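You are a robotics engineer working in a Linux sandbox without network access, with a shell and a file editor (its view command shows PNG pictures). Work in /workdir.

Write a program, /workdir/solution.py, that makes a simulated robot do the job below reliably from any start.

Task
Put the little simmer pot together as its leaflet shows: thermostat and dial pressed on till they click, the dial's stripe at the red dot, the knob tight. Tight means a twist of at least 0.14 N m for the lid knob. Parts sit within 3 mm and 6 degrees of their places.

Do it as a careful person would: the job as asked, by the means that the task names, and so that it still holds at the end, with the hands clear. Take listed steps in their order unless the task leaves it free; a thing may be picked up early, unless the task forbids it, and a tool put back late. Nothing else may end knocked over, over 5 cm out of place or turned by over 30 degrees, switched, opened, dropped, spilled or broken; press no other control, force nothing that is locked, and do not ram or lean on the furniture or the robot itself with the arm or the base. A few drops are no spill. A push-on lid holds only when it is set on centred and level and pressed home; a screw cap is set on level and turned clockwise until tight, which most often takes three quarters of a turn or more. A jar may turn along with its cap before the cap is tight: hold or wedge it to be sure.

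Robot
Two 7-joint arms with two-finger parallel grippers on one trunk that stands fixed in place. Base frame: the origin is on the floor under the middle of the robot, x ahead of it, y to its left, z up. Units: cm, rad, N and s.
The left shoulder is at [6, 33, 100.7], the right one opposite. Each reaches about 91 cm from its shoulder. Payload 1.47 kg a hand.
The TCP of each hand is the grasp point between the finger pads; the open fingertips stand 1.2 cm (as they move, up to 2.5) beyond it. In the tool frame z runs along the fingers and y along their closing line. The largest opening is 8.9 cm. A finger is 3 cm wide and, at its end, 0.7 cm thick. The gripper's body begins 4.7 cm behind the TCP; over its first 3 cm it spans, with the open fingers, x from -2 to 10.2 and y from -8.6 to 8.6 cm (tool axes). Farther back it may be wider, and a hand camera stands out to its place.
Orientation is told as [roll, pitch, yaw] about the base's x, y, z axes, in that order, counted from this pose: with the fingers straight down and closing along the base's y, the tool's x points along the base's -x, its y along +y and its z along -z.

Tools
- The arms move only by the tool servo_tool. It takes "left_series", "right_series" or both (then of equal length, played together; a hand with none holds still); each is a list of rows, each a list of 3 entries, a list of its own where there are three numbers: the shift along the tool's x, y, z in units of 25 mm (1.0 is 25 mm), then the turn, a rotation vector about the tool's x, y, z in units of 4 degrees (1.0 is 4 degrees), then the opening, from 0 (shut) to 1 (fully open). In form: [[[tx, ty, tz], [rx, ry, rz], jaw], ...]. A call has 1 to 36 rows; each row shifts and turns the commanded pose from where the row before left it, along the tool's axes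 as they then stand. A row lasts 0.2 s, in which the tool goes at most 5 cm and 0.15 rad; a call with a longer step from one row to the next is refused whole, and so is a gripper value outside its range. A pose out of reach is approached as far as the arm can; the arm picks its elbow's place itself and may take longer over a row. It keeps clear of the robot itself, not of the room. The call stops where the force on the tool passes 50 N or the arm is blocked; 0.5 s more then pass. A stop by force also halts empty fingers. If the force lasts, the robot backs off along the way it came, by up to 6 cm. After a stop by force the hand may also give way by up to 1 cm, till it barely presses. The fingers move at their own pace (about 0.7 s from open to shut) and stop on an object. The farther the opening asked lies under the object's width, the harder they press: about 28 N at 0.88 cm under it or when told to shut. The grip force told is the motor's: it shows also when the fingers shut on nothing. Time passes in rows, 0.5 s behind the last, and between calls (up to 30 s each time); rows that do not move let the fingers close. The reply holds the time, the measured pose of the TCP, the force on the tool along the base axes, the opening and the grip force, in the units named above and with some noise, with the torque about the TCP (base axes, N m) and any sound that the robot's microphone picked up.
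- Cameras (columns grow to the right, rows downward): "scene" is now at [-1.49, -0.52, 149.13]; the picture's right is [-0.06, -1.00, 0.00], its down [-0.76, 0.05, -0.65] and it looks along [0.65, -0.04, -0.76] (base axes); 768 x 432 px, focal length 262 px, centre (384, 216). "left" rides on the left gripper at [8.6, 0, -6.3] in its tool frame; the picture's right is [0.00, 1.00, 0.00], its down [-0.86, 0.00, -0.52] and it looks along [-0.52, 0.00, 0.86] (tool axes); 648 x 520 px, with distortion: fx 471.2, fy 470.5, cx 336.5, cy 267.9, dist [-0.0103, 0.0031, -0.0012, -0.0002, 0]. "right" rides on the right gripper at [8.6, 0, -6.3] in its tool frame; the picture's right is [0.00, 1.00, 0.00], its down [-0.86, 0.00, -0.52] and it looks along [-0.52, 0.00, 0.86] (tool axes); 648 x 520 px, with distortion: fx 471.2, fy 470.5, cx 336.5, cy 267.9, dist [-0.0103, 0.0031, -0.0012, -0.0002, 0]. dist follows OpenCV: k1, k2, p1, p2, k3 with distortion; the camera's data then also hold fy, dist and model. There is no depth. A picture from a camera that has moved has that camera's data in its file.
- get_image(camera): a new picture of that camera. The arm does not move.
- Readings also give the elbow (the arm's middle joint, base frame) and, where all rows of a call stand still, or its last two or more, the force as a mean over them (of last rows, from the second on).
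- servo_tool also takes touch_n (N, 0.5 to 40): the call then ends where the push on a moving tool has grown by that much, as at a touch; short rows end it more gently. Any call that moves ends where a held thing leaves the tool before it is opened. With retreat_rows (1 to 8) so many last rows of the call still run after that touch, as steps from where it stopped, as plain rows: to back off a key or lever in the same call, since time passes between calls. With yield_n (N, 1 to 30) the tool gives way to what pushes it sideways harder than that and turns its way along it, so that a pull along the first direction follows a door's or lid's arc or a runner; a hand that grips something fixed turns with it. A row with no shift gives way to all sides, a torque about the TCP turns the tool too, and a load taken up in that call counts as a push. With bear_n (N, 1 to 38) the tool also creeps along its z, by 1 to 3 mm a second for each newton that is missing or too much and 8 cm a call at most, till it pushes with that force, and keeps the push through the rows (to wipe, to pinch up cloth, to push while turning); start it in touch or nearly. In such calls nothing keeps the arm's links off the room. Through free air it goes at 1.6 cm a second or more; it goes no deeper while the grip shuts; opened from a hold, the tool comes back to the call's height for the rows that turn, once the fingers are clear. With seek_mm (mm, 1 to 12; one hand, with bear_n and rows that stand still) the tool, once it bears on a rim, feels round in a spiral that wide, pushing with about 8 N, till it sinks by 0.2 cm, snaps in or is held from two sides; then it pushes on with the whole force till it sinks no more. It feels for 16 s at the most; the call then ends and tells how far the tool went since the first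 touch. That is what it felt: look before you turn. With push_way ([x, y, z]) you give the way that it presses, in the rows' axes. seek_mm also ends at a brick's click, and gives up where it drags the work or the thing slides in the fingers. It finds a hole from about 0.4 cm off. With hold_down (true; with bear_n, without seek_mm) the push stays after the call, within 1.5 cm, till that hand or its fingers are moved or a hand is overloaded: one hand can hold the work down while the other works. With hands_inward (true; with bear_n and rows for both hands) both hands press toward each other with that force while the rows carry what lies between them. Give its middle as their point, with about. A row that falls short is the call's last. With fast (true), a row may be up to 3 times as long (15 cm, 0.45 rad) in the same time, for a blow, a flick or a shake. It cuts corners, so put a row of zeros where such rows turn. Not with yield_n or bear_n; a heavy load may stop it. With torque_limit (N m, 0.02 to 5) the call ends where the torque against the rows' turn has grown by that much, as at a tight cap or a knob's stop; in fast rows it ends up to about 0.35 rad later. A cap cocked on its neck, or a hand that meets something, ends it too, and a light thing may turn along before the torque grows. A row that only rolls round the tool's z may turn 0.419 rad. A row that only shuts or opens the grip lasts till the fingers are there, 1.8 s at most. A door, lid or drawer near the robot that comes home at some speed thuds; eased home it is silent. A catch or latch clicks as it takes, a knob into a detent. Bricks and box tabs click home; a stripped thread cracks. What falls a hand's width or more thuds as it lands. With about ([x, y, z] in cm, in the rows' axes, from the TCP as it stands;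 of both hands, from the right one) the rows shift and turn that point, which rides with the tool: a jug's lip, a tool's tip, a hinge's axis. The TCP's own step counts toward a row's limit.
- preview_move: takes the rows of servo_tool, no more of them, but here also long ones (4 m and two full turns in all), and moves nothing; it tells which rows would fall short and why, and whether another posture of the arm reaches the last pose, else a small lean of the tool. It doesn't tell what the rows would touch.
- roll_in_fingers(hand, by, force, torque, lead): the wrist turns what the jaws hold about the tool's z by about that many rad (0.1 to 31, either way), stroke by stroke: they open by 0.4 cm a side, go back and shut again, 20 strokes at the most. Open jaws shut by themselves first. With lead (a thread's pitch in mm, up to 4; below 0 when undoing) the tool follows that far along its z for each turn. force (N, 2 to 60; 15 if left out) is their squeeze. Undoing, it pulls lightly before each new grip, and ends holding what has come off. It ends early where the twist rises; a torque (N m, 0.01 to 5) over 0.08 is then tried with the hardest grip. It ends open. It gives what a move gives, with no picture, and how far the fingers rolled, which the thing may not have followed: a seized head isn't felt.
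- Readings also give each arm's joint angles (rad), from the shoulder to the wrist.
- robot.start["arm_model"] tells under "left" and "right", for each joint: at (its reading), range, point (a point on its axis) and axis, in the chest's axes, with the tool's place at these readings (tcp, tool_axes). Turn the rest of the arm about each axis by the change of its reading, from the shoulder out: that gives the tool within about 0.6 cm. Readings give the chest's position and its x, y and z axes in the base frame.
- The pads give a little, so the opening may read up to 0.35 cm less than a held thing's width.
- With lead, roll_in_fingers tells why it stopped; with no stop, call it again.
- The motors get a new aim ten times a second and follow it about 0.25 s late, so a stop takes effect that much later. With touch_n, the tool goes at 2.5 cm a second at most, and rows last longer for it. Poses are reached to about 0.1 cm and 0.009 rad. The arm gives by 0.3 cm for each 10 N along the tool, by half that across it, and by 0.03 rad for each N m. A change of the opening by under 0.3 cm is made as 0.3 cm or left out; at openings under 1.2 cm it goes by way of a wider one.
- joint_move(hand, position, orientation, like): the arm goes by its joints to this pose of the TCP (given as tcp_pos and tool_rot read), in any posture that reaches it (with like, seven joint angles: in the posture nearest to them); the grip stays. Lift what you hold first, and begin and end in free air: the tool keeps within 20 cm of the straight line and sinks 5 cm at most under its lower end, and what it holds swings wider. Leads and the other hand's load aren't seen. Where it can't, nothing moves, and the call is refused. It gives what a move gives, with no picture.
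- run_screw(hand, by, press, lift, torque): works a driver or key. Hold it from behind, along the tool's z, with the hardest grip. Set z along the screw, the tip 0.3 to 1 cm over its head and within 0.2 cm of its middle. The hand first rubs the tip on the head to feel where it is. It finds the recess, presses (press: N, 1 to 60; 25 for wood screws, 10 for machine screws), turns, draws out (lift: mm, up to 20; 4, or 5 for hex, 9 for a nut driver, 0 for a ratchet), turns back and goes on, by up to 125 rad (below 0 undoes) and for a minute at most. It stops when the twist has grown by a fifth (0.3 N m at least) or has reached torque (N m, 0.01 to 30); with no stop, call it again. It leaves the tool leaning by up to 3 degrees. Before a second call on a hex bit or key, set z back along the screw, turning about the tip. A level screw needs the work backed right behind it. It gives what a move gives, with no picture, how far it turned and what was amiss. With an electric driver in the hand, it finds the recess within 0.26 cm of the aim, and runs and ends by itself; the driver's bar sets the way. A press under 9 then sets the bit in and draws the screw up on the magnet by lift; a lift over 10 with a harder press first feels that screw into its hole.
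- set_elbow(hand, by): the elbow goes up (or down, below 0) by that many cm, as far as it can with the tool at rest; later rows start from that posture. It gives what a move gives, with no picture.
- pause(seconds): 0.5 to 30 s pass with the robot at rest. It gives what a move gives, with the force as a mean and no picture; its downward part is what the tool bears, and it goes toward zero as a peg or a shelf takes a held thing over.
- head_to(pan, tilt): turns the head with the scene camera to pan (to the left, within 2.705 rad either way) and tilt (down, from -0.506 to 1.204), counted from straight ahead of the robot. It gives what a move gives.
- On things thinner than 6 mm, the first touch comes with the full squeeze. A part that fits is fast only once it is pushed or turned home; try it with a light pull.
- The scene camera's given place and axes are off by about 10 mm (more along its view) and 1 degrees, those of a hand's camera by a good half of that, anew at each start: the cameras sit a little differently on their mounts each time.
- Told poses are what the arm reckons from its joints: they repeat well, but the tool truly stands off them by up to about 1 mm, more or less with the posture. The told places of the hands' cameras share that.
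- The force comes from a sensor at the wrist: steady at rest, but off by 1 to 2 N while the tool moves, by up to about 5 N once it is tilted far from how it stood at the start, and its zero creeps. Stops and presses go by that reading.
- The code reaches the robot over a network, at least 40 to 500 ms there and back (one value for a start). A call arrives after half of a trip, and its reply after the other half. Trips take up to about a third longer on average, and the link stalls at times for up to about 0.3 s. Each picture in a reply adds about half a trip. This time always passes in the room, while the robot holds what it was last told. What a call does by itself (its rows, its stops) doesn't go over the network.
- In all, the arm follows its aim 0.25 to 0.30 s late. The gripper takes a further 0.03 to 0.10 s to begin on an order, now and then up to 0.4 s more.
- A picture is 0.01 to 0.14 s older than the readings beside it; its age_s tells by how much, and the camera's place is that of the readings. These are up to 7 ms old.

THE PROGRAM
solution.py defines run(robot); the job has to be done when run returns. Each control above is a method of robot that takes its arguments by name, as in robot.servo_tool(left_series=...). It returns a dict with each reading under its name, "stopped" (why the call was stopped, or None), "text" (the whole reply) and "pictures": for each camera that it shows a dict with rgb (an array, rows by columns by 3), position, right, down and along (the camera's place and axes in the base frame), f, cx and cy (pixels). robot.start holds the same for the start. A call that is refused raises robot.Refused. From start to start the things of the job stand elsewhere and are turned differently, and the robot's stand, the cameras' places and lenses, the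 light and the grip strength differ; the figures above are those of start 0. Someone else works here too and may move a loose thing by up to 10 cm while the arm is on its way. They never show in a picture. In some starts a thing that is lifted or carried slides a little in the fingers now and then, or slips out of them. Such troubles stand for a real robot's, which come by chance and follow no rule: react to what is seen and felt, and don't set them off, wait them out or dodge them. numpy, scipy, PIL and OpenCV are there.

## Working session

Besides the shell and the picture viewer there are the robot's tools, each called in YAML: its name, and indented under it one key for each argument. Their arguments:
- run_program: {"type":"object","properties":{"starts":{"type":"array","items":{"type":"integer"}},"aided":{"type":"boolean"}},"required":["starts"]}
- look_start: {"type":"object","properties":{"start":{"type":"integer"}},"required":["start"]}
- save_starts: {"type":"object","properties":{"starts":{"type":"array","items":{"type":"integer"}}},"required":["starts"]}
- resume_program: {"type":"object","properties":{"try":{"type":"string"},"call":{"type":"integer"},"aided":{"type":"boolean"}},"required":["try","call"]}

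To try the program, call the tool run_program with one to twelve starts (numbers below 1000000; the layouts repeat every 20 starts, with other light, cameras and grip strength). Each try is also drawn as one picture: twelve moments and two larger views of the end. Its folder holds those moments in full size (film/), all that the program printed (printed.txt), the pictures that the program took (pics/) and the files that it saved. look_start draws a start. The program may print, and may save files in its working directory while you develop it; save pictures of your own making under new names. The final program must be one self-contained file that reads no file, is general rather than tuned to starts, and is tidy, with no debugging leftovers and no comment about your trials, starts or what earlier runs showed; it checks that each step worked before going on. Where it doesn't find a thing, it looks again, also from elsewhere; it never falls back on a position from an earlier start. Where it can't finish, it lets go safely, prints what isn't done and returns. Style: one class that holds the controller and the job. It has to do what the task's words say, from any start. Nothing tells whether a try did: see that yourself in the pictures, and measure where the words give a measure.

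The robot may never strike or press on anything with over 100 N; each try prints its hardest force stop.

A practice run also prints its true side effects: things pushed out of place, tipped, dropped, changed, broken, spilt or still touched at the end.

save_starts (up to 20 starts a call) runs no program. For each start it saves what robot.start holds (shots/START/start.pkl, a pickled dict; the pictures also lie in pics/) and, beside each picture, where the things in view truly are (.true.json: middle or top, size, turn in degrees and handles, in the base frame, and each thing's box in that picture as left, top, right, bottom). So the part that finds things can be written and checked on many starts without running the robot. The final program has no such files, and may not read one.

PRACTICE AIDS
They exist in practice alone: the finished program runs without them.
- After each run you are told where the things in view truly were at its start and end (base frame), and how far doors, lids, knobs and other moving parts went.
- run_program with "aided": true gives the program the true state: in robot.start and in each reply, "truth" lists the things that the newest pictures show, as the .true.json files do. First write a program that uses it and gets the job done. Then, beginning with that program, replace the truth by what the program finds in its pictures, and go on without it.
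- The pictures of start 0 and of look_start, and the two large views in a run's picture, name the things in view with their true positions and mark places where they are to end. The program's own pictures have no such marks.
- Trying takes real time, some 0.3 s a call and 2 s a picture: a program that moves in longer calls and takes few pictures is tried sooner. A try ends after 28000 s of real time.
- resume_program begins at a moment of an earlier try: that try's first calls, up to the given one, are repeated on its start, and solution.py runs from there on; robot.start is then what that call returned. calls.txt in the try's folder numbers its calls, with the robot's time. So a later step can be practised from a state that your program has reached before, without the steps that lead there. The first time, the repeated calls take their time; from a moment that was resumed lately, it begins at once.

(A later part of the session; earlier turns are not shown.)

```bash
cd /workdir && cat src/c_vision.py
```

```text
# --------------------------------------------------------------------------------------------- vision


def make_view(picture, hand, width):
    """A picture freed of distortion, with its edges and the told camera pose."""
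    lens = np.array([[picture['f'], 0, picture['cx']], [0, picture.get('fy', picture['f']), picture['cy']], [0, 0, 1]])
    size = picture['rgb'].shape[1::-1]
    maps = cv2.initUndistortRectifyMap(lens, np.array(picture.get('dist', np.zeros(5))), None, lens, size, cv2.CV_32F)
    rgb = cv2.remap(picture['rgb'].astype(np.float32), *maps, cv2.INTER_CUBIC, borderMode=cv2.BORDER_REPLICATE)
    rgb = cv2.GaussianBlur(np.maximum(rgb, 0), (0, 0), 0.75)
    told = frame(picture['position'])
    told[:3, :3] = Rotation.from_matrix(np.c_[picture['right'], picture['down'], picture['along']]).as_matrix()
    tensor = edge_tensor(rgb)
    return Record(rgb=cv2.convertScaleAbs(rgb), lens=lens, told=told, tensor=tensor, field=edge_field(tensor),
                  hand=hand, blockers=[(hand_solids(width)[:8], hand)])


def hue_of(view):
    """Red and blue against green, as logarithms."""
    log = np.log(cv2.GaussianBlur(np.float32(view.rgb), (0, 0), 0.9) + 4)
    return log[..., ::2] - log[..., 1:2]


def correct(view, camera):
    """Sets the view's true pose and sorts its colours, given how the camera sits and how it renders grey."""
    red, blue = cv2.split(hue_of(view) - np.float32(camera.cast))
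    light = view.rgb[..., 1]
    wood = (red > 0.09) & (red < 0.38) & (blue < -0.24) & (blue > -0.75)
    grey = (abs(red) < 0.13) & (abs(blue) < 0.2)
    view.tints = {'wood': wood, 'grey': grey, 'dark': grey & (light < 0.67 * np.median(light[wood | grey])),
                  'orange': (red > 0.4) & (blue < -0.45), 'blue': (blue > 0.2) & (red < -0.12),
                  'gold': (red < 0.34) & ((blue < -0.52) | (light > 200))}
    view.pose = frame(camera.offset) @ view.told @ camera.mount
    return view


def edge_tensor(rgb):
    """Products of the colour gradients, relative to the local brightness."""
    bright = cv2.GaussianBlur(rgb.mean(2), (0, 0), 5)[..., None] + 30
    gx, gy = (cv2.Sobel(rgb, -1, *way) / (8 * bright) for way in ((1, 0), (0, 1)))
    return np.dstack([(gx * gx).mean(2), (gx * gy).mean(2), (gy * gy).mean(2)])


def edge_field(tensor):
    """Edge directions as doubled angles, of length near 1 on a clear edge and near 0 elsewhere."""
    xx, xy, yy = cv2.split(tensor)
    return np.dstack([xx - yy, 2 * xy]) / (xx + yy + FAINT_EDGE ** 2)[..., None]


FAINT_EDGE = 0.022


def doubled(normals):
    return np.stack([normals[..., 0] ** 2 - normals[..., 1] ** 2, 2 * normals[..., 0] * normals[..., 1]], -1)


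def project(view, points):
    seen = apply(inv(view.pose), points) @ view.lens.T
    return seen[..., :2] / np.maximum(seen[..., 2:], 0.5)


def on_level(view, pixel, z):
    """The point at height z that a pixel shows."""
    ray = view.pose[:3, :3] @ inv(view.lens) @ (*pixel, 1)
    return view.pose[:3, 3] + ray * (z - view.pose[2, 3]) / ray[2]


def sample(image, pixels):
    return cv2.remap(np.asarray(image, np.float32), np.float32(pixels), None, cv2.INTER_LINEAR)


def in_sight(view, points, blockers=()):
    pixels = project(view, points)
    seen = ((pixels > 4) & (pixels < np.array(view.rgb.shape[1::-1]) - 5)).all(1)
    for solids, pose in [*view.blockers, *blockers]:
        local = inv(pose)
        seen &= ~hidden(solids, apply(local, points), apply(local, view.pose[:3, 3]), 0.12)
    return seen


def contour(view, part, edges, pose, blockers=()):
    """The points of a part's edges that the view shows, in the part's frame, and their normals in the picture."""
    eye = apply(inv(pose), view.pose[:3, 3])
    side = np.cross(edges[:, 3:6], edges[:, :3] - eye)
    side /= norm(side, axis=1)[:, None]
    side, edges = np.vstack([side, -side[edges[:, 9] > 0]]), np.vstack([edges, edges[edges[:, 9] > 0]])
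    points, out, rounding = edges[:, :3] + side * edges[:, 9:], edges[:, 6:9], edges[:, 9]
    rod = ~out.any(1)
    seen = (rounding == 0) | rod | ((side * out).sum(1) > 0.93)
    seen &= ~hidden(part.solids, points, eye, -0.05 - np.where(rod, 0, 0.35 * rounding))
    seen &= in_sight(view, apply(pose, points), blockers)
    points, tangents = points[seen], edges[seen, 3:6]
    along = project(view, apply(pose, points + 0.01 * tangents)) - project(view, apply(pose, points))
    return points, along[:, ::-1] * (1, -1) / norm(along, axis=1)[:, None]


def match(view, pixels, normals, reach):
    """For each pixel, how far along its normal the best edge lies, and how clear that edge is."""
    steps = np.arange(-reach - 1, reach + 1.1, 0.5)
    xx, xy, yy = np.moveaxis(sample(view.tensor, pixels[:, None] + steps[:, None] * normals[:, None]), 2, 0)
    nx, ny = normals.T[:, :, None]
    power = xx * nx * nx + 2 * xy * nx * ny + yy * ny * ny
    strength = cv2.GaussianBlur(np.maximum(power, 0) / np.sqrt(xx + yy + 1e-9), (5, 1), 0.9)
    before, here, after = strength[:, :-2], strength[:, 1:-1], strength[:, 2:]
    clear = np.where((here > before) & (here >= after), here ** 2 / (here ** 2 + FAINT_EDGE ** 2), 0)
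    best = np.arange(len(pixels)), (clear * here ** 0.3 * np.exp(-(steps[1:-1] / reach) ** 2)).argmax(1)
    bend = np.minimum(before[best] - 2 * here[best] + after[best], -1e-9)
    return steps[1:-1][best[1]] + 0.25 * np.clip((before[best] - after[best]) / bend, -1, 1), clear[best]


def fit(view, part, pose, slack, pivot=None, blockers=(), edges=None, reaches=(4, 2.5, 1.5), start=(0,) * 6, swell=0):
    """Moves a part's pose onto the edges of the view.  `slack` tells how freely it may shift along and turn
    about the axes of `pivot`, `start` at how many times the slack to begin, `swell` by what share it may look
    larger or smaller than it is.  Returns the pose and the share of its visible edges that were found."""
    edges = part.edges if edges is None else edges
    pivot = frame(pose[:3, 3]) if pivot is None else pivot
    slack, change, score = np.array(slack, float), np.r_[start, 0.0], 0.0

    def posed(amounts):
        swollen = np.diag([1 + swell * amounts[6]] * 3 + [1])
        swollen[2, 3] = -swell * amounts[6] * part.height / 2
        return pivot @ nudge(amounts[:6] * slack) @ inv(pivot) @ pose @ swollen

    for reach in reaches:
        points, normals = contour(view, part, edges, posed(change), blockers)
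        if len(points) < 12:
            return pose, 0.0

        def across(amounts):
            return (project(view, apply(posed(amounts), points)) * normals).sum(1)

        offsets, clear = match(view, project(view, apply(posed(change), points)), normals, reach)
        here = across(change)
        slopes = np.array([across(change + step) - here for step in 0.01 * np.eye(7)]).T / 0.01
        step, miss = np.zeros(7), offsets
        for scale in (reach, reach / 2, reach / 3, reach / 3):
            weighted = slopes.T * clear / (1 + (miss / scale) ** 2) ** 2 / 2
            pull = np.diag(1 / (1 + (change + step) ** 2))
            step = np.linalg.solve(weighted @ slopes + pull, weighted @ offsets - pull @ change)
            miss = offsets - slopes @ step
        change = change + step
        score = np.mean(clear * np.exp(-(miss / 1.3) ** 2))
    return posed(np.r_[change[:6], 0]), score


def search(view, part, edges, poses, reach, blockers=()):
    """Tries each pose with level shifts up to `reach`.  Returns (score, pose) pairs, the best first."""
    middle = middle_of(part, poses[0])
    size = view.lens[0, 0] / norm(middle - view.pose[:3, 3])
    stride = max(1.0, reach * size / 8)
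    steps = np.arange(-round(reach * size / stride), round(reach * size / stride) + 1) * stride
    shifts = np.array(list(product(steps, steps)))
    field = cv2.GaussianBlur(view.field, (0, 0), 0.6 * stride)
    found = []
    for pose in poses:
        points, normals = contour(view, part, edges, pose, blockers)
        if len(points) > 5:
            pixels = project(view, apply(pose, points))
            scores = (sample(field, pixels + shifts[:, None]) * doubled(normals)).sum((1, 2)) / (len(points) + 6)
            moved = on_level(view, project(view, middle) + shifts[scores.argmax()], middle[2])
            found.append((scores.max(), shifted(pose, *(moved - middle))))
    return sorted(found, key=lambda pair: -pair[0])


def from_above(view, image, corner, cell, size, z):
    """The image laid on the level z, as a grid indexed [y, x] that begins at `corner`."""
    grid = np.array([[cell, 0, corner[0]], [0, cell, corner[1]], [0, 0, z], [0, 0, 1]])
    return cv2.warpPerspective(np.asarray(image, np.float32), view.lens @ inv(view.pose)[:3] @ grid, size,
                               flags=cv2.INTER_LINEAR | cv2.WARP_INVERSE_MAP)


def candidates(view, part, z, area, by_rims):
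    """The places within area (x0, x1, y0, y1) at level z that look most like the part's circles, or its colour."""
    cell = 0.1 if by_rims and part.small else 0.2
    margin = part.radius + 1.5
    corner = np.array(area[::2]) - margin
    size = tuple(int((area[i + 1] - area[i] + 2 * margin) / cell) for i in (0, 2))
    tint = from_above(view, view.tints[part.tint], corner, cell, size, z)
    if by_rims:
        blur = max(0.3, 0.4 * cell * view.lens[0, 0] / (view.pose[2, 3] - z))
        flat = from_above(view, cv2.GaussianBlur(np.float32(view.rgb), (0, 0), blur), corner, cell, size, z)
        field = edge_field(edge_tensor(cv2.GaussianBlur(flat, (0, 0), 0.7)))
        offsets = np.stack(np.meshgrid(*2 * [np.arange(-int(margin / cell), int(margin / cell) + 1)]), -1) * cell
        radius = norm(offsets, axis=2) + 1e-9
        band = sum(np.exp(-((radius - rim) / cell) ** 2) / rim for rim in part.rims)
        kernel = doubled(offsets / radius[..., None]) * (band / band.sum())[..., None]
        score = sum(cv2.filter2D(field[..., i], -1, kernel[..., i]) for i in (0, 1))
        score *= np.minimum(0.4 + 4 * cv2.GaussianBlur(tint, (0, 0), part.radius / cell), 1)
    else:
        spread = 0.45 * part.radius / cell
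        score = cv2.GaussianBlur(tint, (0, 0), spread) - cv2.GaussianBlur(tint, (0, 0), 2.5 * spread)
    span = int(1 / cell) * 2 + 1
    rows, columns = np.nonzero((score == cv2.dilate(score, np.ones((span, span)))) & (score > 0.14))
    places = corner + cell * np.c_[columns, rows][np.argsort(-score[rows, columns])]
    return places[((places > area[::2]) & (places < area[1::2])).all(1)]


ON_TABLE = (1, 1, 0, 0, 0, 0.3)
SCATTER = np.random.default_rng(0).normal(size=(3000, 6)) * np.linspace(0.7, 3, 3000)[:, None]


def settle_on_edges(view, part, pose, reach, blockers=(), turn_known=False, slack=ON_TABLE):
    """Fits a part that rests near the pose, in any turn about the vertical."""
    def best_turns(edges, about, period, step, shift, count):
        angles = np.arange(-2, 3) * step if turn_known else np.arange(0, period, step)
        turned = [about @ frame(yaw=angle) @ inv(about) @ pose for angle in angles]
        sectors = {}
        for _, start in search(view, part, edges, turned, shift, blockers):
            sectors.setdefault(round(turn_of(start @ inv(pose))[2] * 2), start)
        return list(sectors.values())[:count]

    if abs(pose[2, 2]) > 0.9 and len(part.rounds):
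        for _, start in search(view, part, part.rounds, [pose], reach, blockers):
            pose, _ = fit(view, part, start, (1, 1, 0, 0, 0, 0), None, blockers, part.rounds)
        starts = [pose]
        if len(part.marks):
            step = 0.09 if part.small else 0.045
            starts = [start for shift in (0, 0.12 * part.radius)
                      for start in best_turns(part.marks, frame(pose[:3, 3]), part.period, step, shift, 2)]
    else:
        starts = best_turns(part.edges, frame(middle_of(part, pose)), 2 * pi, pi / 30, max(reach, 0.6), 9)
    fits = [fit(view, part, start, slack, None, blockers) for start in starts]
    return max(fits, default=(pose, 0.0),
               key=lambda pair: pair[1] * (1 + tint_share(view, part, pair[0], blockers)) * gleam(view, part, pair[0]))


def fit_freely(view, part, pose, slack, pivot, blockers=(), swell=0):
    """Like `fit`, but it also begins from the most promising of many poses scattered widely round the given one."""
    points, normals = contour(view, part, part.edges, pose, blockers)
    if len(points) < 12:
        return pose, 0.0
    few = slice(None, None, len(points) // 200 + 1)
    local, normals, changes = apply(inv(pivot) @ pose, points[few]), normals[few], SCATTER * slack
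    pixels = project(view, apply(pivot, local + changes[:, None, :3] + np.cross(changes[:, None, 3:], local)))
    promise = (sample(cv2.GaussianBlur(view.field, (0, 0), 2), pixels) * doubled(normals)).sum((1, 2))

    def tried(start):
        found, score = fit(view, part, pose, slack, pivot, blockers, None, (6, 4, 2.5), start, swell)
        move = inv(pivot) @ found @ inv(pose) @ pivot
        change = np.r_[move[:3, 3], turn_of(move)] / np.maximum(slack, 1e-6)
        return score - 0.04 * np.log1p(change @ change / 5), change

    _, best = max(map(tried, [np.zeros(6), *SCATTER[np.argsort(-promise)[:8]]]), key=lambda pair: pair[0])
    return fit(view, part, pose, slack, pivot, blockers, None, (2.5, 2.5, 1.5), best, swell)


def settle_roughly(view, part, pose, reach, turn_known):
    """The same for a camera whose place is known only roughly."""
    return max((settle_on_edges(view, part, shifted(pose, z=z), reach, (), turn_known, (1, 1, 1, 0.02, 0.02, 0.3))
                for z in np.arange(-3, 4) * 0.6), key=lambda pair: pair[1])


def tint_share(view, part, pose, blockers=(), patch=None):
    """How much of a circle (radius, z) on the part shows its colour."""
    body = apply(pose, ring(*patch or part.patch)[:, :3])
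    body = body[in_sight(view, body, blockers)]
    return sample(view.tints[part.tint], project(view, body)[None]).mean() if len(body) else 0.0


def gleam(view, part, pose):
    """A factor from 1 to 2 that tells how much brighter than the table the part's steel cap shines, if it has one."""
    if not part.cap:
        return 1.0
    points = apply(pose, ring(*part.cap)[:, :3])
    points = points[(points - points.mean(0)) @ (view.pose[:3, 3] - pose[:3, 3]) > 0]
    light = view.rgb[..., 1]
    return np.clip(sample(light, project(view, points)[None]).max() / np.median(light[view.tints['wood']]), 1, 2)


def sight_share(view, part, pose, blockers=()):
    return in_sight(view, apply(pose, part.edges[:, :3]), blockers).mean()


def calibrate(views, part, poses):
    """From the part's pose in each view, finds where it truly stands and how the camera sits on its mount."""
    first, unknowns = poses[0], np.zeros(10)

    def solution(values):
        return frame(first[:3, 3] + values[:3], heading(first) + values[3]), nudge(values[4:])

    def misses(values):
        pose, mount = solution(values)
        for view in views:
            view.pose = view.told @ mount
        return np.concatenate([values[4:] / (0.5, 0.5, 0.5, 0.02, 0.02, 0.02)] + [
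            clear * ((project(view, apply(pose, points)) * normals).sum(1) - found)
            for view, points, normals, found, clear in matches])

    for reach in (2, 4, 2):
        matches = []
        for view, pose in zip(views, poses):
            points, normals = contour(view, part, part.edges, pose)
            pixels = project(view, apply(pose, points))
            offsets, clear = match(view, pixels, normals, reach)
            matches.append((view, points, normals, (pixels * normals).sum(1) + offsets, clear))
        for loss in ('soft_l1', 'cauchy'):
            unknowns = least_squares(misses, unknowns, loss=loss).x
        error = np.median(abs(misses(unknowns)))
        poses = [solution(unknowns)[0]] * len(views)
    return *solution(unknowns), error


def bare_table(views, corner, cell, size, z):
    """A grid of the level z: 1 where wood was seen, -1 where only something else was, else 0."""
    wood = sum(from_above(view, cv2.blur(np.float32(view.tints['wood']), (3, 3)), corner, cell, size, z)
               for view in views)
    seen = sum(from_above(view, np.ones_like(view.tints['wood']), corner, cell, size, z) for view in views)
    return np.where(seen > 0.9, 2 * np.minimum(wood, 1) - 1, 0).astype(np.float32)


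def map_table(views, base):
    """The table's area (x0, x1, y0, y1) and the pose of the middle of the leaflet's foot."""
    cell, half = 0.5, 140
    offsets = (np.arange(2 * half + 1) - half) * cell
    bare = bare_table(views, base[:2, 3] + offsets[0], cell, (len(offsets),) * 2, base[2, 3])

    def brink(profile, side, nearest, farthest):
        fall = side * np.convolve(profile, np.repeat((-1, 1), 6), 'same')
        likely = (side * offsets > nearest) & (side * offsets < farthest)
        return offsets[np.where(likely, fall, -99).argmax()] - cell / 2

    front = brink(bare[abs(offsets) < 40].mean(0), -1, 15, 40)
    right, left = (brink(bare[:, abs(offsets) < 15].mean(1), side, 35, 65) for side in (-1, 1))
    x, y = np.meshgrid(*2 * [offsets[abs(offsets) < LEAFLET_WIDTH / 2 + 4]])
    best = []
    for yaw in np.arange(-0.24, 0.25, 0.02):
        behind, along = x * np.cos(yaw) + y * np.sin(yaw), abs(y * np.cos(yaw) - x * np.sin(yaw))
        foot = np.where(along < LEAFLET_WIDTH / 2, -np.sign(behind), 2.0 * (behind > 0)) * (abs(behind) < 2.5)
        score = cv2.filter2D(bare, -1, foot) - 1e6 * ~np.outer(abs(offsets) < 20, (offsets > 8) & (offsets < 35))
        row, column = np.unravel_index(score.argmax(), score.shape)
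        best.append((score.max(), offsets[column], offsets[row], yaw))
    _, ahead, aside, yaw = max(best)
    return (np.array((front, ahead + 20, right, left)) + np.repeat(base[:2, 3], 2),
            frame(base[:3, 3] + (ahead, aside, 0), yaw))
```

```bash
cd /workdir && cat src/d_arm.py && sed -n 1,330p src/e_job.py
```

```text
# ----------------------------------------------------------------------------------------------- arms

SIDES = {'right': -1, 'left': 1}
FLIP = np.diag([-1.0, 1, -1, 1])
FULLY_OPEN = 8.9
CAMERA, SIGHT = np.array((-8.615, 0, 6.3)), np.array((0.517, 0, -0.856))
JOINT_LOW, JOINT_HIGH = np.array((-2.9, -1.9, -1, 0.3, -2.2, 0.3, -2.8)), np.array((2.9, 1.9, 1, 3.0, 2.2, 2.9, 2.8))
LONGEST_REACH = 63.3


def make_arm(start, hand):
    model, chest = start['arm_model'][hand], frame(start['chest position'])
    chest[:3, :3] = np.array(start['chest axes']).T
    tool = frame(model['tcp'])
    tool[:3, :3] = np.array(model['tool_axes']).T
    points = apply(chest, model['point'])
    return Record(side=SIDES[hand], joints=np.array(model['at']), points=points, shoulder=points[0],
                  axes=np.array(model['axis']) @ chest[:3, :3].T, pose=chest @ tool @ FLIP)


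def arm_at(arm, joints):
    """The hand's pose at these joint angles, and a point and the axis of each joint."""
    moved, points, axes = np.eye(4), [], []
    for point, axis, angle in zip(arm.points, arm.axes, joints - arm.joints):
        points.append(apply(moved, point))
        axes.append(moved[:3, :3] @ axis)
        turn = nudge((*point, *axis * angle))
        turn[:3, 3] -= turn[:3, :3] @ point
        moved = moved @ turn
    return moved @ arm.pose, np.array(points), np.array(axes)


def bearing(arm, point):
    return np.arctan2(point[1] - arm.shoulder[1], point[0] - arm.shoulder[0])


def stretch(arm, pose):
    """About how far the wrist is from the shoulder, and how far it is rolled, with the hand at a pose."""
    x, y, z = apply(inv(pose), arm.shoulder)
    return np.hypot(np.hypot(x, y) - 7.6, z - 24.7), arm.side * np.arctan2(-y, x)


def posture(arm, pose):
    """Joint angles for a pose with the elbow above the arm's line, or None."""
    length, roll = stretch(arm, pose)
    if length > LONGEST_REACH + 1:
        return None
    joints = np.array((-arm.side * bearing(arm, pose[:3, 3]), 0.1, 0, 1.7, 0, 1.3, roll))
    for _ in range(40):
        reached, points, axes = arm_at(arm, joints)
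        miss = np.r_[pose[:3, 3] - reached[:3, 3], 30 * turn_of(pose @ inv(reached))]
        if abs(miss).max() < 0.05:
            joints[6] = wrap(joints[6])
            inside = (joints > JOINT_LOW).all() and (joints < JOINT_HIGH).all()
            return joints if inside and norm(points[5] - arm.shoulder) < LONGEST_REACH else None
        slopes = np.c_[np.cross(axes, reached[:3, 3] - points), 30 * axes].T * (np.arange(7) != 2)
        change = np.linalg.solve(slopes.T @ slopes + 0.3 * np.eye(7), slopes.T @ miss)
        joints += change / max(1, abs(change).max() / 0.4)
    return None


def swing(start, end):
    return np.linspace(start, end, int(abs(end - start).max() / 0.12) + 2)


def arm_balls(arm, joints):
    """Balls (middle, radius) that hold the forearm, which bulges to its right, and the wrist."""
    pose, points, axes = arm_at(arm, joints)
    elbow, wrist = points[3], points[5]
    right = -axes[3] * np.sign(axes[3] @ np.cross((0, 0, 1), wrist - arm.shoulder))
    middles = [elbow + 6.1 * right, (elbow + wrist) / 2 + 4.9 * right, elbow, (elbow + wrist) / 2, wrist,
               *apply(pose, [(0, 0, 17), (0, 0, 24)])]
    return np.c_[middles, (7, 7, 7, 7, 7, 5, 5.5)]


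def aimed_at(point, span, yaw, pitch):
    """The pose of a hand whose camera looks at the point from that far."""
    return frame(point, yaw, pitch) @ frame(-CAMERA - span * SIGHT)


def told_offset(views):
    """The small and mostly level shift between the frames in which a hand and its camera are told."""
    slopes = np.vstack([np.c_[np.eye(3), view.hand[:3, :3]] for view in views] + [np.eye(6)[2]])
    gaps = np.concatenate([(view.hand - view.told)[:3, 3] for view in views] + [[0.03]])
    return np.linalg.lstsq(slopes, gaps, rcond=None)[0][:3]


def fingertips_on(point, yaw, pitch, width):
    """The pose of a hand whose lowest fingertip edge has its middle at the point."""
    return frame(point, yaw, pitch) @ frame((-1.5 * np.sign(pitch), 0, fingertip(width)))


def arm_solids(arm, pose, width):
    """A hand and its arm as obstacles."""
    tubes = [tube(radius, z - radius, z + radius, at=(x, y)) for x, y, z, radius in arm_balls(arm, posture(arm, pose))]
    return [(hand_solids(width), pose), (np.array(tubes), np.eye(4))]


def rows_along(start, legs, jaw):
    """Rows for servo_tool that go straight to each (pose, longest shift of a row) in turn."""
    rows = []
    for goal, stride in legs:
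        whole = inv(start) @ goal
        count = int(max(norm(whole[:3, 3]) / stride, norm(turn_of(whole)) / 0.1)) + 1
        poses = [between(start, goal, k / count) @ FLIP for k in range(count + 1)]
        for move in (inv(a) @ b for a, b in zip(poses, poses[1:])):
            rows.append([(move[:3, 3] / 2.5).tolist(), (turn_of(move) / np.radians(4)).tolist(), jaw])
        start = goal
    return rows


# ------------------------------------------------------------------------------------------------ job

TABLE_HEIGHT = 74.0
TRIES = 8
TIGHT, TIGHT_ENOUGH = 0.2, 0.165
KNOB_HOME, LID_PLAY = 3.68, 0.1
GIVE = np.array((0.015, 0.015, 0.028))
GRASP_SLACK = (0.15, 0.08, 0.04, 0, 0, 0.1)
HOST_SLACK = (0.2, 0.2, 0.03, 0, 0, 0.012)


class Setback(Exception):
    """A move or a step went wrong in a way that another try may mend."""


def thing_at(kind, pose, score):
    return Record(kind=kind, part=SHAPES[kind], pose=pose, score=score, fitted=False, level=0.0)


def is_certain(thing):
    return thing.score > (0.5 if tilt(thing.pose) > 1 else 0)


def ways_to_hold(thing, rest):
    """The ways in which either hand can hold a thing that rests like that."""
    return [Record(thing=thing, hand=hand, grip=grip, width=width, cost=cost)
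            for grip, width, cost in grips_of(thing.kind, rest) for hand in SIDES]


def nearest_turn(seat, pose, period):
    """The seat, turned as near to the pose as the part's symmetry allows."""
    angle = wrap(heading(pose) - heading(seat))
    return seat @ frame(yaw=angle - wrap(angle, period) if period else angle)


class PotBuilder:
    def __init__(self, robot):
        self.robot, self.now = robot, robot.start
        self.arms = {hand: make_arm(robot.start, hand) for hand in SIDES}
        self.cameras = {hand: Record(mount=np.eye(4), offset=np.zeros(3), cast=(0, 0)) for hand in SIDES}
        self.hand, self.jaws, self.held = 'left', dict.fromkeys(SIDES, FULLY_OPEN), None
        self.table, self.area, self.leaflet = TABLE_HEIGHT, np.array((20, 100, -47.5, 47.5)), frame((200, 0, 0))
        self.things, self.base, self.efforts, self.parked, self.sounds = [], None, {}, False, []
        self.chance, self.setbacks, self.bracing = np.random.default_rng(0), 0, []

    # ------------------------------------------------------------------------------------- controller

    def call(self, control, **arguments):
        """Runs a control and returns why it stopped, if it did."""
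        try:
            self.now = getattr(self.robot, control)(**arguments)
        except self.robot.Refused as refusal:
            raise Setback(f'{control} was refused: {refusal}') from refusal
        self.sounds += re.findall('snap|pop', str(self.now.get('heard')))
        return self.now['stopped']

    def reading(self, name):
        return np.array(self.now[f'{self.hand}_{name}'])

    def pose(self):
        return frame(self.reading('tcp_pos'), *self.reading('tool_rot')[::-1])

    def servo(self, legs, **options):
        rows = rows_along(self.pose(), legs, self.jaws[self.hand] / FULLY_OPEN)
        for first in range(0, len(rows), 36):
            if stopped := self.call('servo_tool', **{f'{self.hand}_series': rows[first:first + 36]}, **options):
                return stopped
        return None

    def glide(self, goal, stride=2.5, **options):
        if stopped := self.servo([(goal, stride)], **options):
            raise Setback(stopped)

    def settle(self, goal):
        """Glides to a pose and takes out what is left of the error."""
        for _ in range(3):
            self.glide(goal, 1.0)
            miss = inv(self.pose()) @ goal
            if norm(miss[:3, 3]) < 0.03 and norm(turn_of(miss)) < 0.004:
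                break

    def lower(self, goal, slow, touch):
        """Goes down to the goal, slowly over the last cm of it, and tells whether a touch ended the move."""
        start = self.pose()
        share = 1 - slow / max(norm(goal[:3, 3] - start[:3, 3]), 0.01)
        legs = [(between(start, goal, share), 0.7)] if share > 0 else []
        return bool(self.servo(legs + [(goal, 0.15)], touch_n=touch))

    def press(self, force):
        """Shifts the hand so that the force on it comes nearer to the one given."""
        self.glide(shifted(self.pose(), *np.clip((self.reading('force') - force) * GIVE, -0.25, 0.25)), 0.15)

    def bear(self, hand, force):
        """Has either hand keep up a force, as a stop of the other one may have eased it."""
        working, self.hand = self.hand, hand
        try:
            for _ in range(6):
                if norm(self.reading('force') - force) > 2.5:
                    self.press(force)
        finally:
            self.hand = working

    def twist_about(self, axis):
        """The torque on the hand about an upright axis."""
        return (self.reading('ft_torque') + np.cross((self.pose() - axis)[:3, 3], self.reading('force')) / 100)[2]

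    def set_jaw(self, width):
        self.jaws[self.hand] = min(width, FULLY_OPEN)
        self.call('servo_tool', **{f'{self.hand}_series': [[[0, 0, 0], [0, 0, 0], self.jaws[self.hand] / FULLY_OPEN]]})

    def rise(self, z=None):
        pose = self.pose()
        z = self.carry_height(pose, self.held and self.held.part, self.held and pose @ self.hold) if z is None else z
        if z > pose[2, 3] + 0.3:
            self.glide(shifted(pose, z=z - pose[2, 3]), 2.0)

    def travel(self, goal):
        """Lifts the hand clear and goes through free air to a pose.  A leaning hand is rolled in short legs,
        which keeps the arm near the checked way."""
        arm, here = self.arms[self.hand], self.pose()
        if apart(goal, here) < 8 and norm(turn_of(inv(here) @ goal)) < 0.6 and self.clear_between(here, goal):
            return self.glide(goal)
        self.rise()
        for joints in self.route(goal):
            start = self.reading('joint angles')
            sweep = abs(joints - start)[6] * max(tilt(arm_at(arm, each)[0]) for each in (start, joints))
            for stop in np.linspace(start, joints, int(sweep) + 2)[1:]:
                self.move_joints(stop)

    def move_joints(self, joints):
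        arm = self.arms[self.hand]
        pose = arm_at(arm, joints)[0]
        try:
            stopped = self.call('joint_move', hand=self.hand, position=pose[:3, 3].tolist(), like=joints.tolist(),
                                orientation=Rotation.from_matrix(pose[:3, :3]).as_euler('xyz').tolist())
        except Setback:
            stopped = self.servo([(arm_at(arm, each)[0], 4) for each in swing(self.reading('joint angles'), joints)])
        if stopped:
            raise Setback(stopped)

    def park(self):
        self.travel(frame((33, 31 * SIDES[self.hand], self.table + 40), pi))

    def use(self, hand):
        if hand != self.hand:
            self.park()
            self.hand, self.parked = hand, True

    # --------------------------------------------------------------------------------------- planning

    def bodies(self, *but):
        return [(thing.part.solids, thing.pose) for thing in self.things
                if not any(thing is other for other in (self.held, *but))]

    def room(self, hand):
        """The leaflet, the wall at the table's right edge, the counter at its left, and the other arm."""
        right, left = self.area[2:]
        others = [box(-50, 200, right - 50, right + 0.3, -99, 200), box(-50, 200, left - 0.3, left + 50, -99, 27)]
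        others += [box(-20, 44, -23 * SIDES[hand], -50 * SIDES[hand], 37, 90)] * (self.parked and not self.bracing)
        return [(LEAFLET, self.leaflet), (np.array(others), frame((0, 0, self.table))), *self.bracing]

    def gap(self, hand, balls, *but):
        """How near balls (middle, radius) come to the room and the things, or to being under an upright thing."""
        least = 3.0
        things = [(grounded(solids) if tilt(pose) < 0.3 else solids, pose) for solids, pose in self.bodies(*but)]
        for solids, pose in self.room(hand) + things:
            points = apply(inv(pose), balls[:, :3])
            near = distance(bounds(solids), points) - balls[:, 3] < least
            if near.any():
                least = min(least, (distance(solids, points[near]) - balls[near, 3]).min())
        return least

    def clearance(self, hand, pose, width, *but, joints=None, load=()):
        """How near an arm comes to anything with its hand at a pose; below zero also where it is out of reach."""
        arm, points = self.arms[hand], apply(pose, np.vstack([hand_points(round(width, 1)), *load]))
        if points[:, 2].min() < self.table + 0.2 or (joints is None and (joints := posture(arm, pose)) is None):
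            return -9.0
        balls = arm_balls(arm, joints)
        over_table = (balls[:, 2] - balls[:, 3]).min() - self.table
        return min(over_table, self.gap(hand, np.vstack([np.c_[points, np.zeros(len(points))], balls]), *but))

    def moving_clearance(self, pose, joints=None):
        load = [apply(self.hold, self.held.part.edges[::3, :3])] if self.held else []
        return self.clearance(self.hand, pose, float(self.reading('width')), joints=joints, load=load)

    def clear_between(self, here, goal):
        rolls = [stretch(self.arms[self.hand], pose)[1] for pose in (here, goal)]
        return np.ptp(rolls) < 1 and all(self.moving_clearance(between(here, goal, k / 5)) > 0.25 for k in range(6))

    def route(self, goal):
        """Postures on a way to the goal, by a detour where the direct swing would pass too near a thing."""
        arm, start = self.arms[self.hand], self.reading('joint angles')
        end = posture(arm, goal)
        if end is None:
            raise Setback('a pose is out of reach')

        def gap_along(*postures):
            return min(self.moving_clearance(arm_at(arm, joints)[0], joints)
                       for a, b in zip(postures, postures[1:]) for joints in swing(a, b))

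        def detours():
            yield [end]
            for up, back, across in sorted(product((2, 8, 14), (0, 8, -8, 16), (0, 8, -8, 16)), key=norm):
                for shares in ((0.5,), (0.1, 0.9)):
                    poses = [arm_at(arm, start + share * (end - start))[0] for share in shares]
                    vias = [posture(arm, shifted(pose, -back, -arm.side * across, up)) for pose in poses]
                    if all(via is not None for via in vias):
                        yield [*vias, end]

        enough, widest, best = min(1.5, gap_along(start, start), gap_along(end, end)) - 0.2, -np.inf, None
        for route in detours():
            if (gap := gap_along(start, *route)) > widest:
                widest, best = gap, route
            if widest > enough:
                break
        if widest < min(enough, 0):
            raise Setback('no clear way for the arm')
        return best

    def carry_height(self, pose, part=None, part_pose=None):
        """The height of the TCP at which the hand and the part in it pass over all things."""
        lowest = apply(pose, hand_points(2.0))[:, 2].min()
        if part:
            lowest = min(lowest, apply(part_pose, part.corners)[:, 2].min() - 1)
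        top = max([apply(thing.pose, thing.part.corners)[:, 2].max() for thing in self.things] + [self.table + 10.5])
        return top + 1.7 + pose[2, 3] - lowest

    def above(self, pose, part, part_pose):
        return shifted(pose, z=self.carry_height(pose, part, part_pose) - pose[2, 3])

    def strain(self, hand, pose):
        """A quick measure of how awkward a pose is."""
        length, roll = stretch(self.arms[hand], shifted(pose, z=7))
        across = max(-SIDES[hand] * pose[1, 3] - 12, 0)
        return (2 * tilt(pose) + tilt(pose) ** 2 + 0.2 * max(length - 57, 25 - length, 0) + 0.01 * length
                + max(abs(roll) - 2.1, 0) + 0.1 * across)

    def effort(self, way, rest):
        """What it costs to hold a thing that way where it rests at a pose, infinite where that is not possible."""
        hand, thing, pose, opening = way.hand, way.thing, rest @ way.grip, way.width + SPARE_OPENING
        key = (hand, id(thing), way.width, *pose.round(2).ravel())
        if key not in self.efforts:
            gap = self.clearance(hand, pose, opening, thing)
            possible = gap > 0.25 and self.clearance(hand, self.above(pose, thing.part, rest), opening, thing) > 0.25
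            self.efforts[key] = self.strain(hand, pose) + 1.5 * max(1.2 - gap, 0) if possible else np.inf
        return self.efforts[key]

    def screened(self, way):
        """How much of a thing the others hide from the camera of the hand that takes it."""
        eye, points = apply(way.start @ way.grip, CAMERA), apply(way.start, way.thing.part.edges[::5, :3])
        return np.any([hidden(solids, apply(inv(pose), points), apply(inv(pose), eye), 0)
                       for solids, pose in self.bodies(way.thing)], 0).mean()

    def plan(self, things, targets):
        """A good way to take one of the things to one of the target poses, or None."""
        here, ways, plans, self.efforts = self.pose(), [], [], {}
        for thing in things:
            rest = rest_of(thing)
            for spin in TURNS[::2] if rest == ON_TOP else [0]:
                for way in ways_to_hold(thing, rest):
                    way.start = thing.pose @ frame(yaw=spin)
                    ways.append(way)
        for way in ways:
            pick = way.start @ way.grip
            way.cost += 0.15 * abs(wrap(heading(pick) - heading(here))) if way.hand == self.hand else 0.6
            way.cost += self.setbacks * self.chance.uniform(0, 0.3) + 0.02 * apart(pick, targets[0])
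            way.rank = way.cost + self.strain(way.hand, pick) + min(
                self.strain(way.hand, target @ way.grip) for target in targets[::len(targets) // 13 + 1])
        for way in sorted(ways, key=lambda each: each.rank):
            way.cost += self.effort(way, way.start)
            if way.cost < np.inf:
                costs = [self.effort(way, target) + 0.1 * abs(wrap(heading(target) - heading(way.start)))
                         for target in targets]
                way.cost, way.target = way.cost + min(costs) + 4 * self.screened(way), targets[np.argmin(costs)]
                plans += [way] * bool(way.cost < np.inf)
            if len(plans) > 25:
                break
        return min(plans, key=lambda each: each.cost, default=None)

    def stopovers(self, thing, rest, goals, limit):
        """Clear places on the table from which a thing that rests like that can go to one of the goals, with no
        more than that much effort at either end."""
        def handy(way, pose):
            return self.strain(way.hand, pose @ way.grip) < limit and self.effort(way, pose) < limit

        self.efforts, lying = {}, resting(thing.kind, *rest)
        ways = [way for way in ways_to_hold(thing, rest) if any(handy(way, goal) for goal in goals)]
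        places = [spot @ frame(yaw=yaw) for spot in self.free_spots(thing) for yaw in TURNS[::2]]
        return [place for place in places if any(handy(way, place @ lying) for way in ways)]

    def free_spots(self, thing):
        """Clear places on the table near the pot, the handiest first."""
        spots = []
        for ahead, aside in product(range(-21, 7, 3), range(-36, 37, 3)):
            spot = frame(self.base.pose[:3, 3] + (ahead, aside, 0))
            gap = min(distance(bounds(solids), apply(inv(pose), spot[None, :3, 3]))[0]
                      for solids, pose in self.bodies(thing) + [(LEAFLET, self.leaflet)]) - thing.part.radius
            if gap > 1.5 and spot[0, 3] - thing.part.radius > max(self.area[0] + 5, 32):
                spots.append((0.3 * apart(spot, thing.pose) + apart(spot, self.base.pose) - 4 * min(gap, 5), spot))
        chosen = []
        for _, spot in sorted(spots, key=lambda pair: pair[0]):
            chosen += [spot] * all(apart(spot, other) > 7 for other in chosen)
        return chosen[:7]

    # ----------------------------------------------------------------------------------------- seeing

    def look(self):
        picture = self.robot.get_image(camera=self.hand)['pictures'][self.hand]
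        return correct(make_view(picture, self.pose(), float(self.reading('width'))), self.cameras[self.hand])

    def look_at(self, point, span, yaw, pitch):
        """Takes a picture of a point from the free pose that comes nearest to the one asked for."""
        back = np.array((*polar(-1, bearing(self.arms[self.hand], point)), 0))
        changes = product((0, 1, -1, 2, -2, 4, -4), (0, 1, -1, 2, -2), (0, 1, -1, 2, 3, 5), (0, 1, 2))
        for turn, lean, draw, nearer in sorted(changes, key=norm):
            aim = point + 3.5 * draw * back
            pose = aimed_at(aim, span * (1 - 0.1 * nearer), yaw + 0.25 * turn, pitch + 0.15 * lean)
            pose = shifted(pose, z=max(self.carry_height(pose) - pose[2, 3], 0))
            if self.moving_clearance(pose) > 1:
                self.travel(pose)
                return self.look()
        raise Setback('no place to look from')

    def look_over(self, spot, turn=2.2, height=0.0):
        """Takes a wide picture of a spot on the table, with the fingers out of the way."""
        self.set_jaw(FULLY_OPEN)
        yaw = bearing(self.arms[self.hand], spot) + SIDES[self.hand] * turn
        return self.look_at(np.r_[spot, self.table + height], 38, yaw, 0.3)
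```

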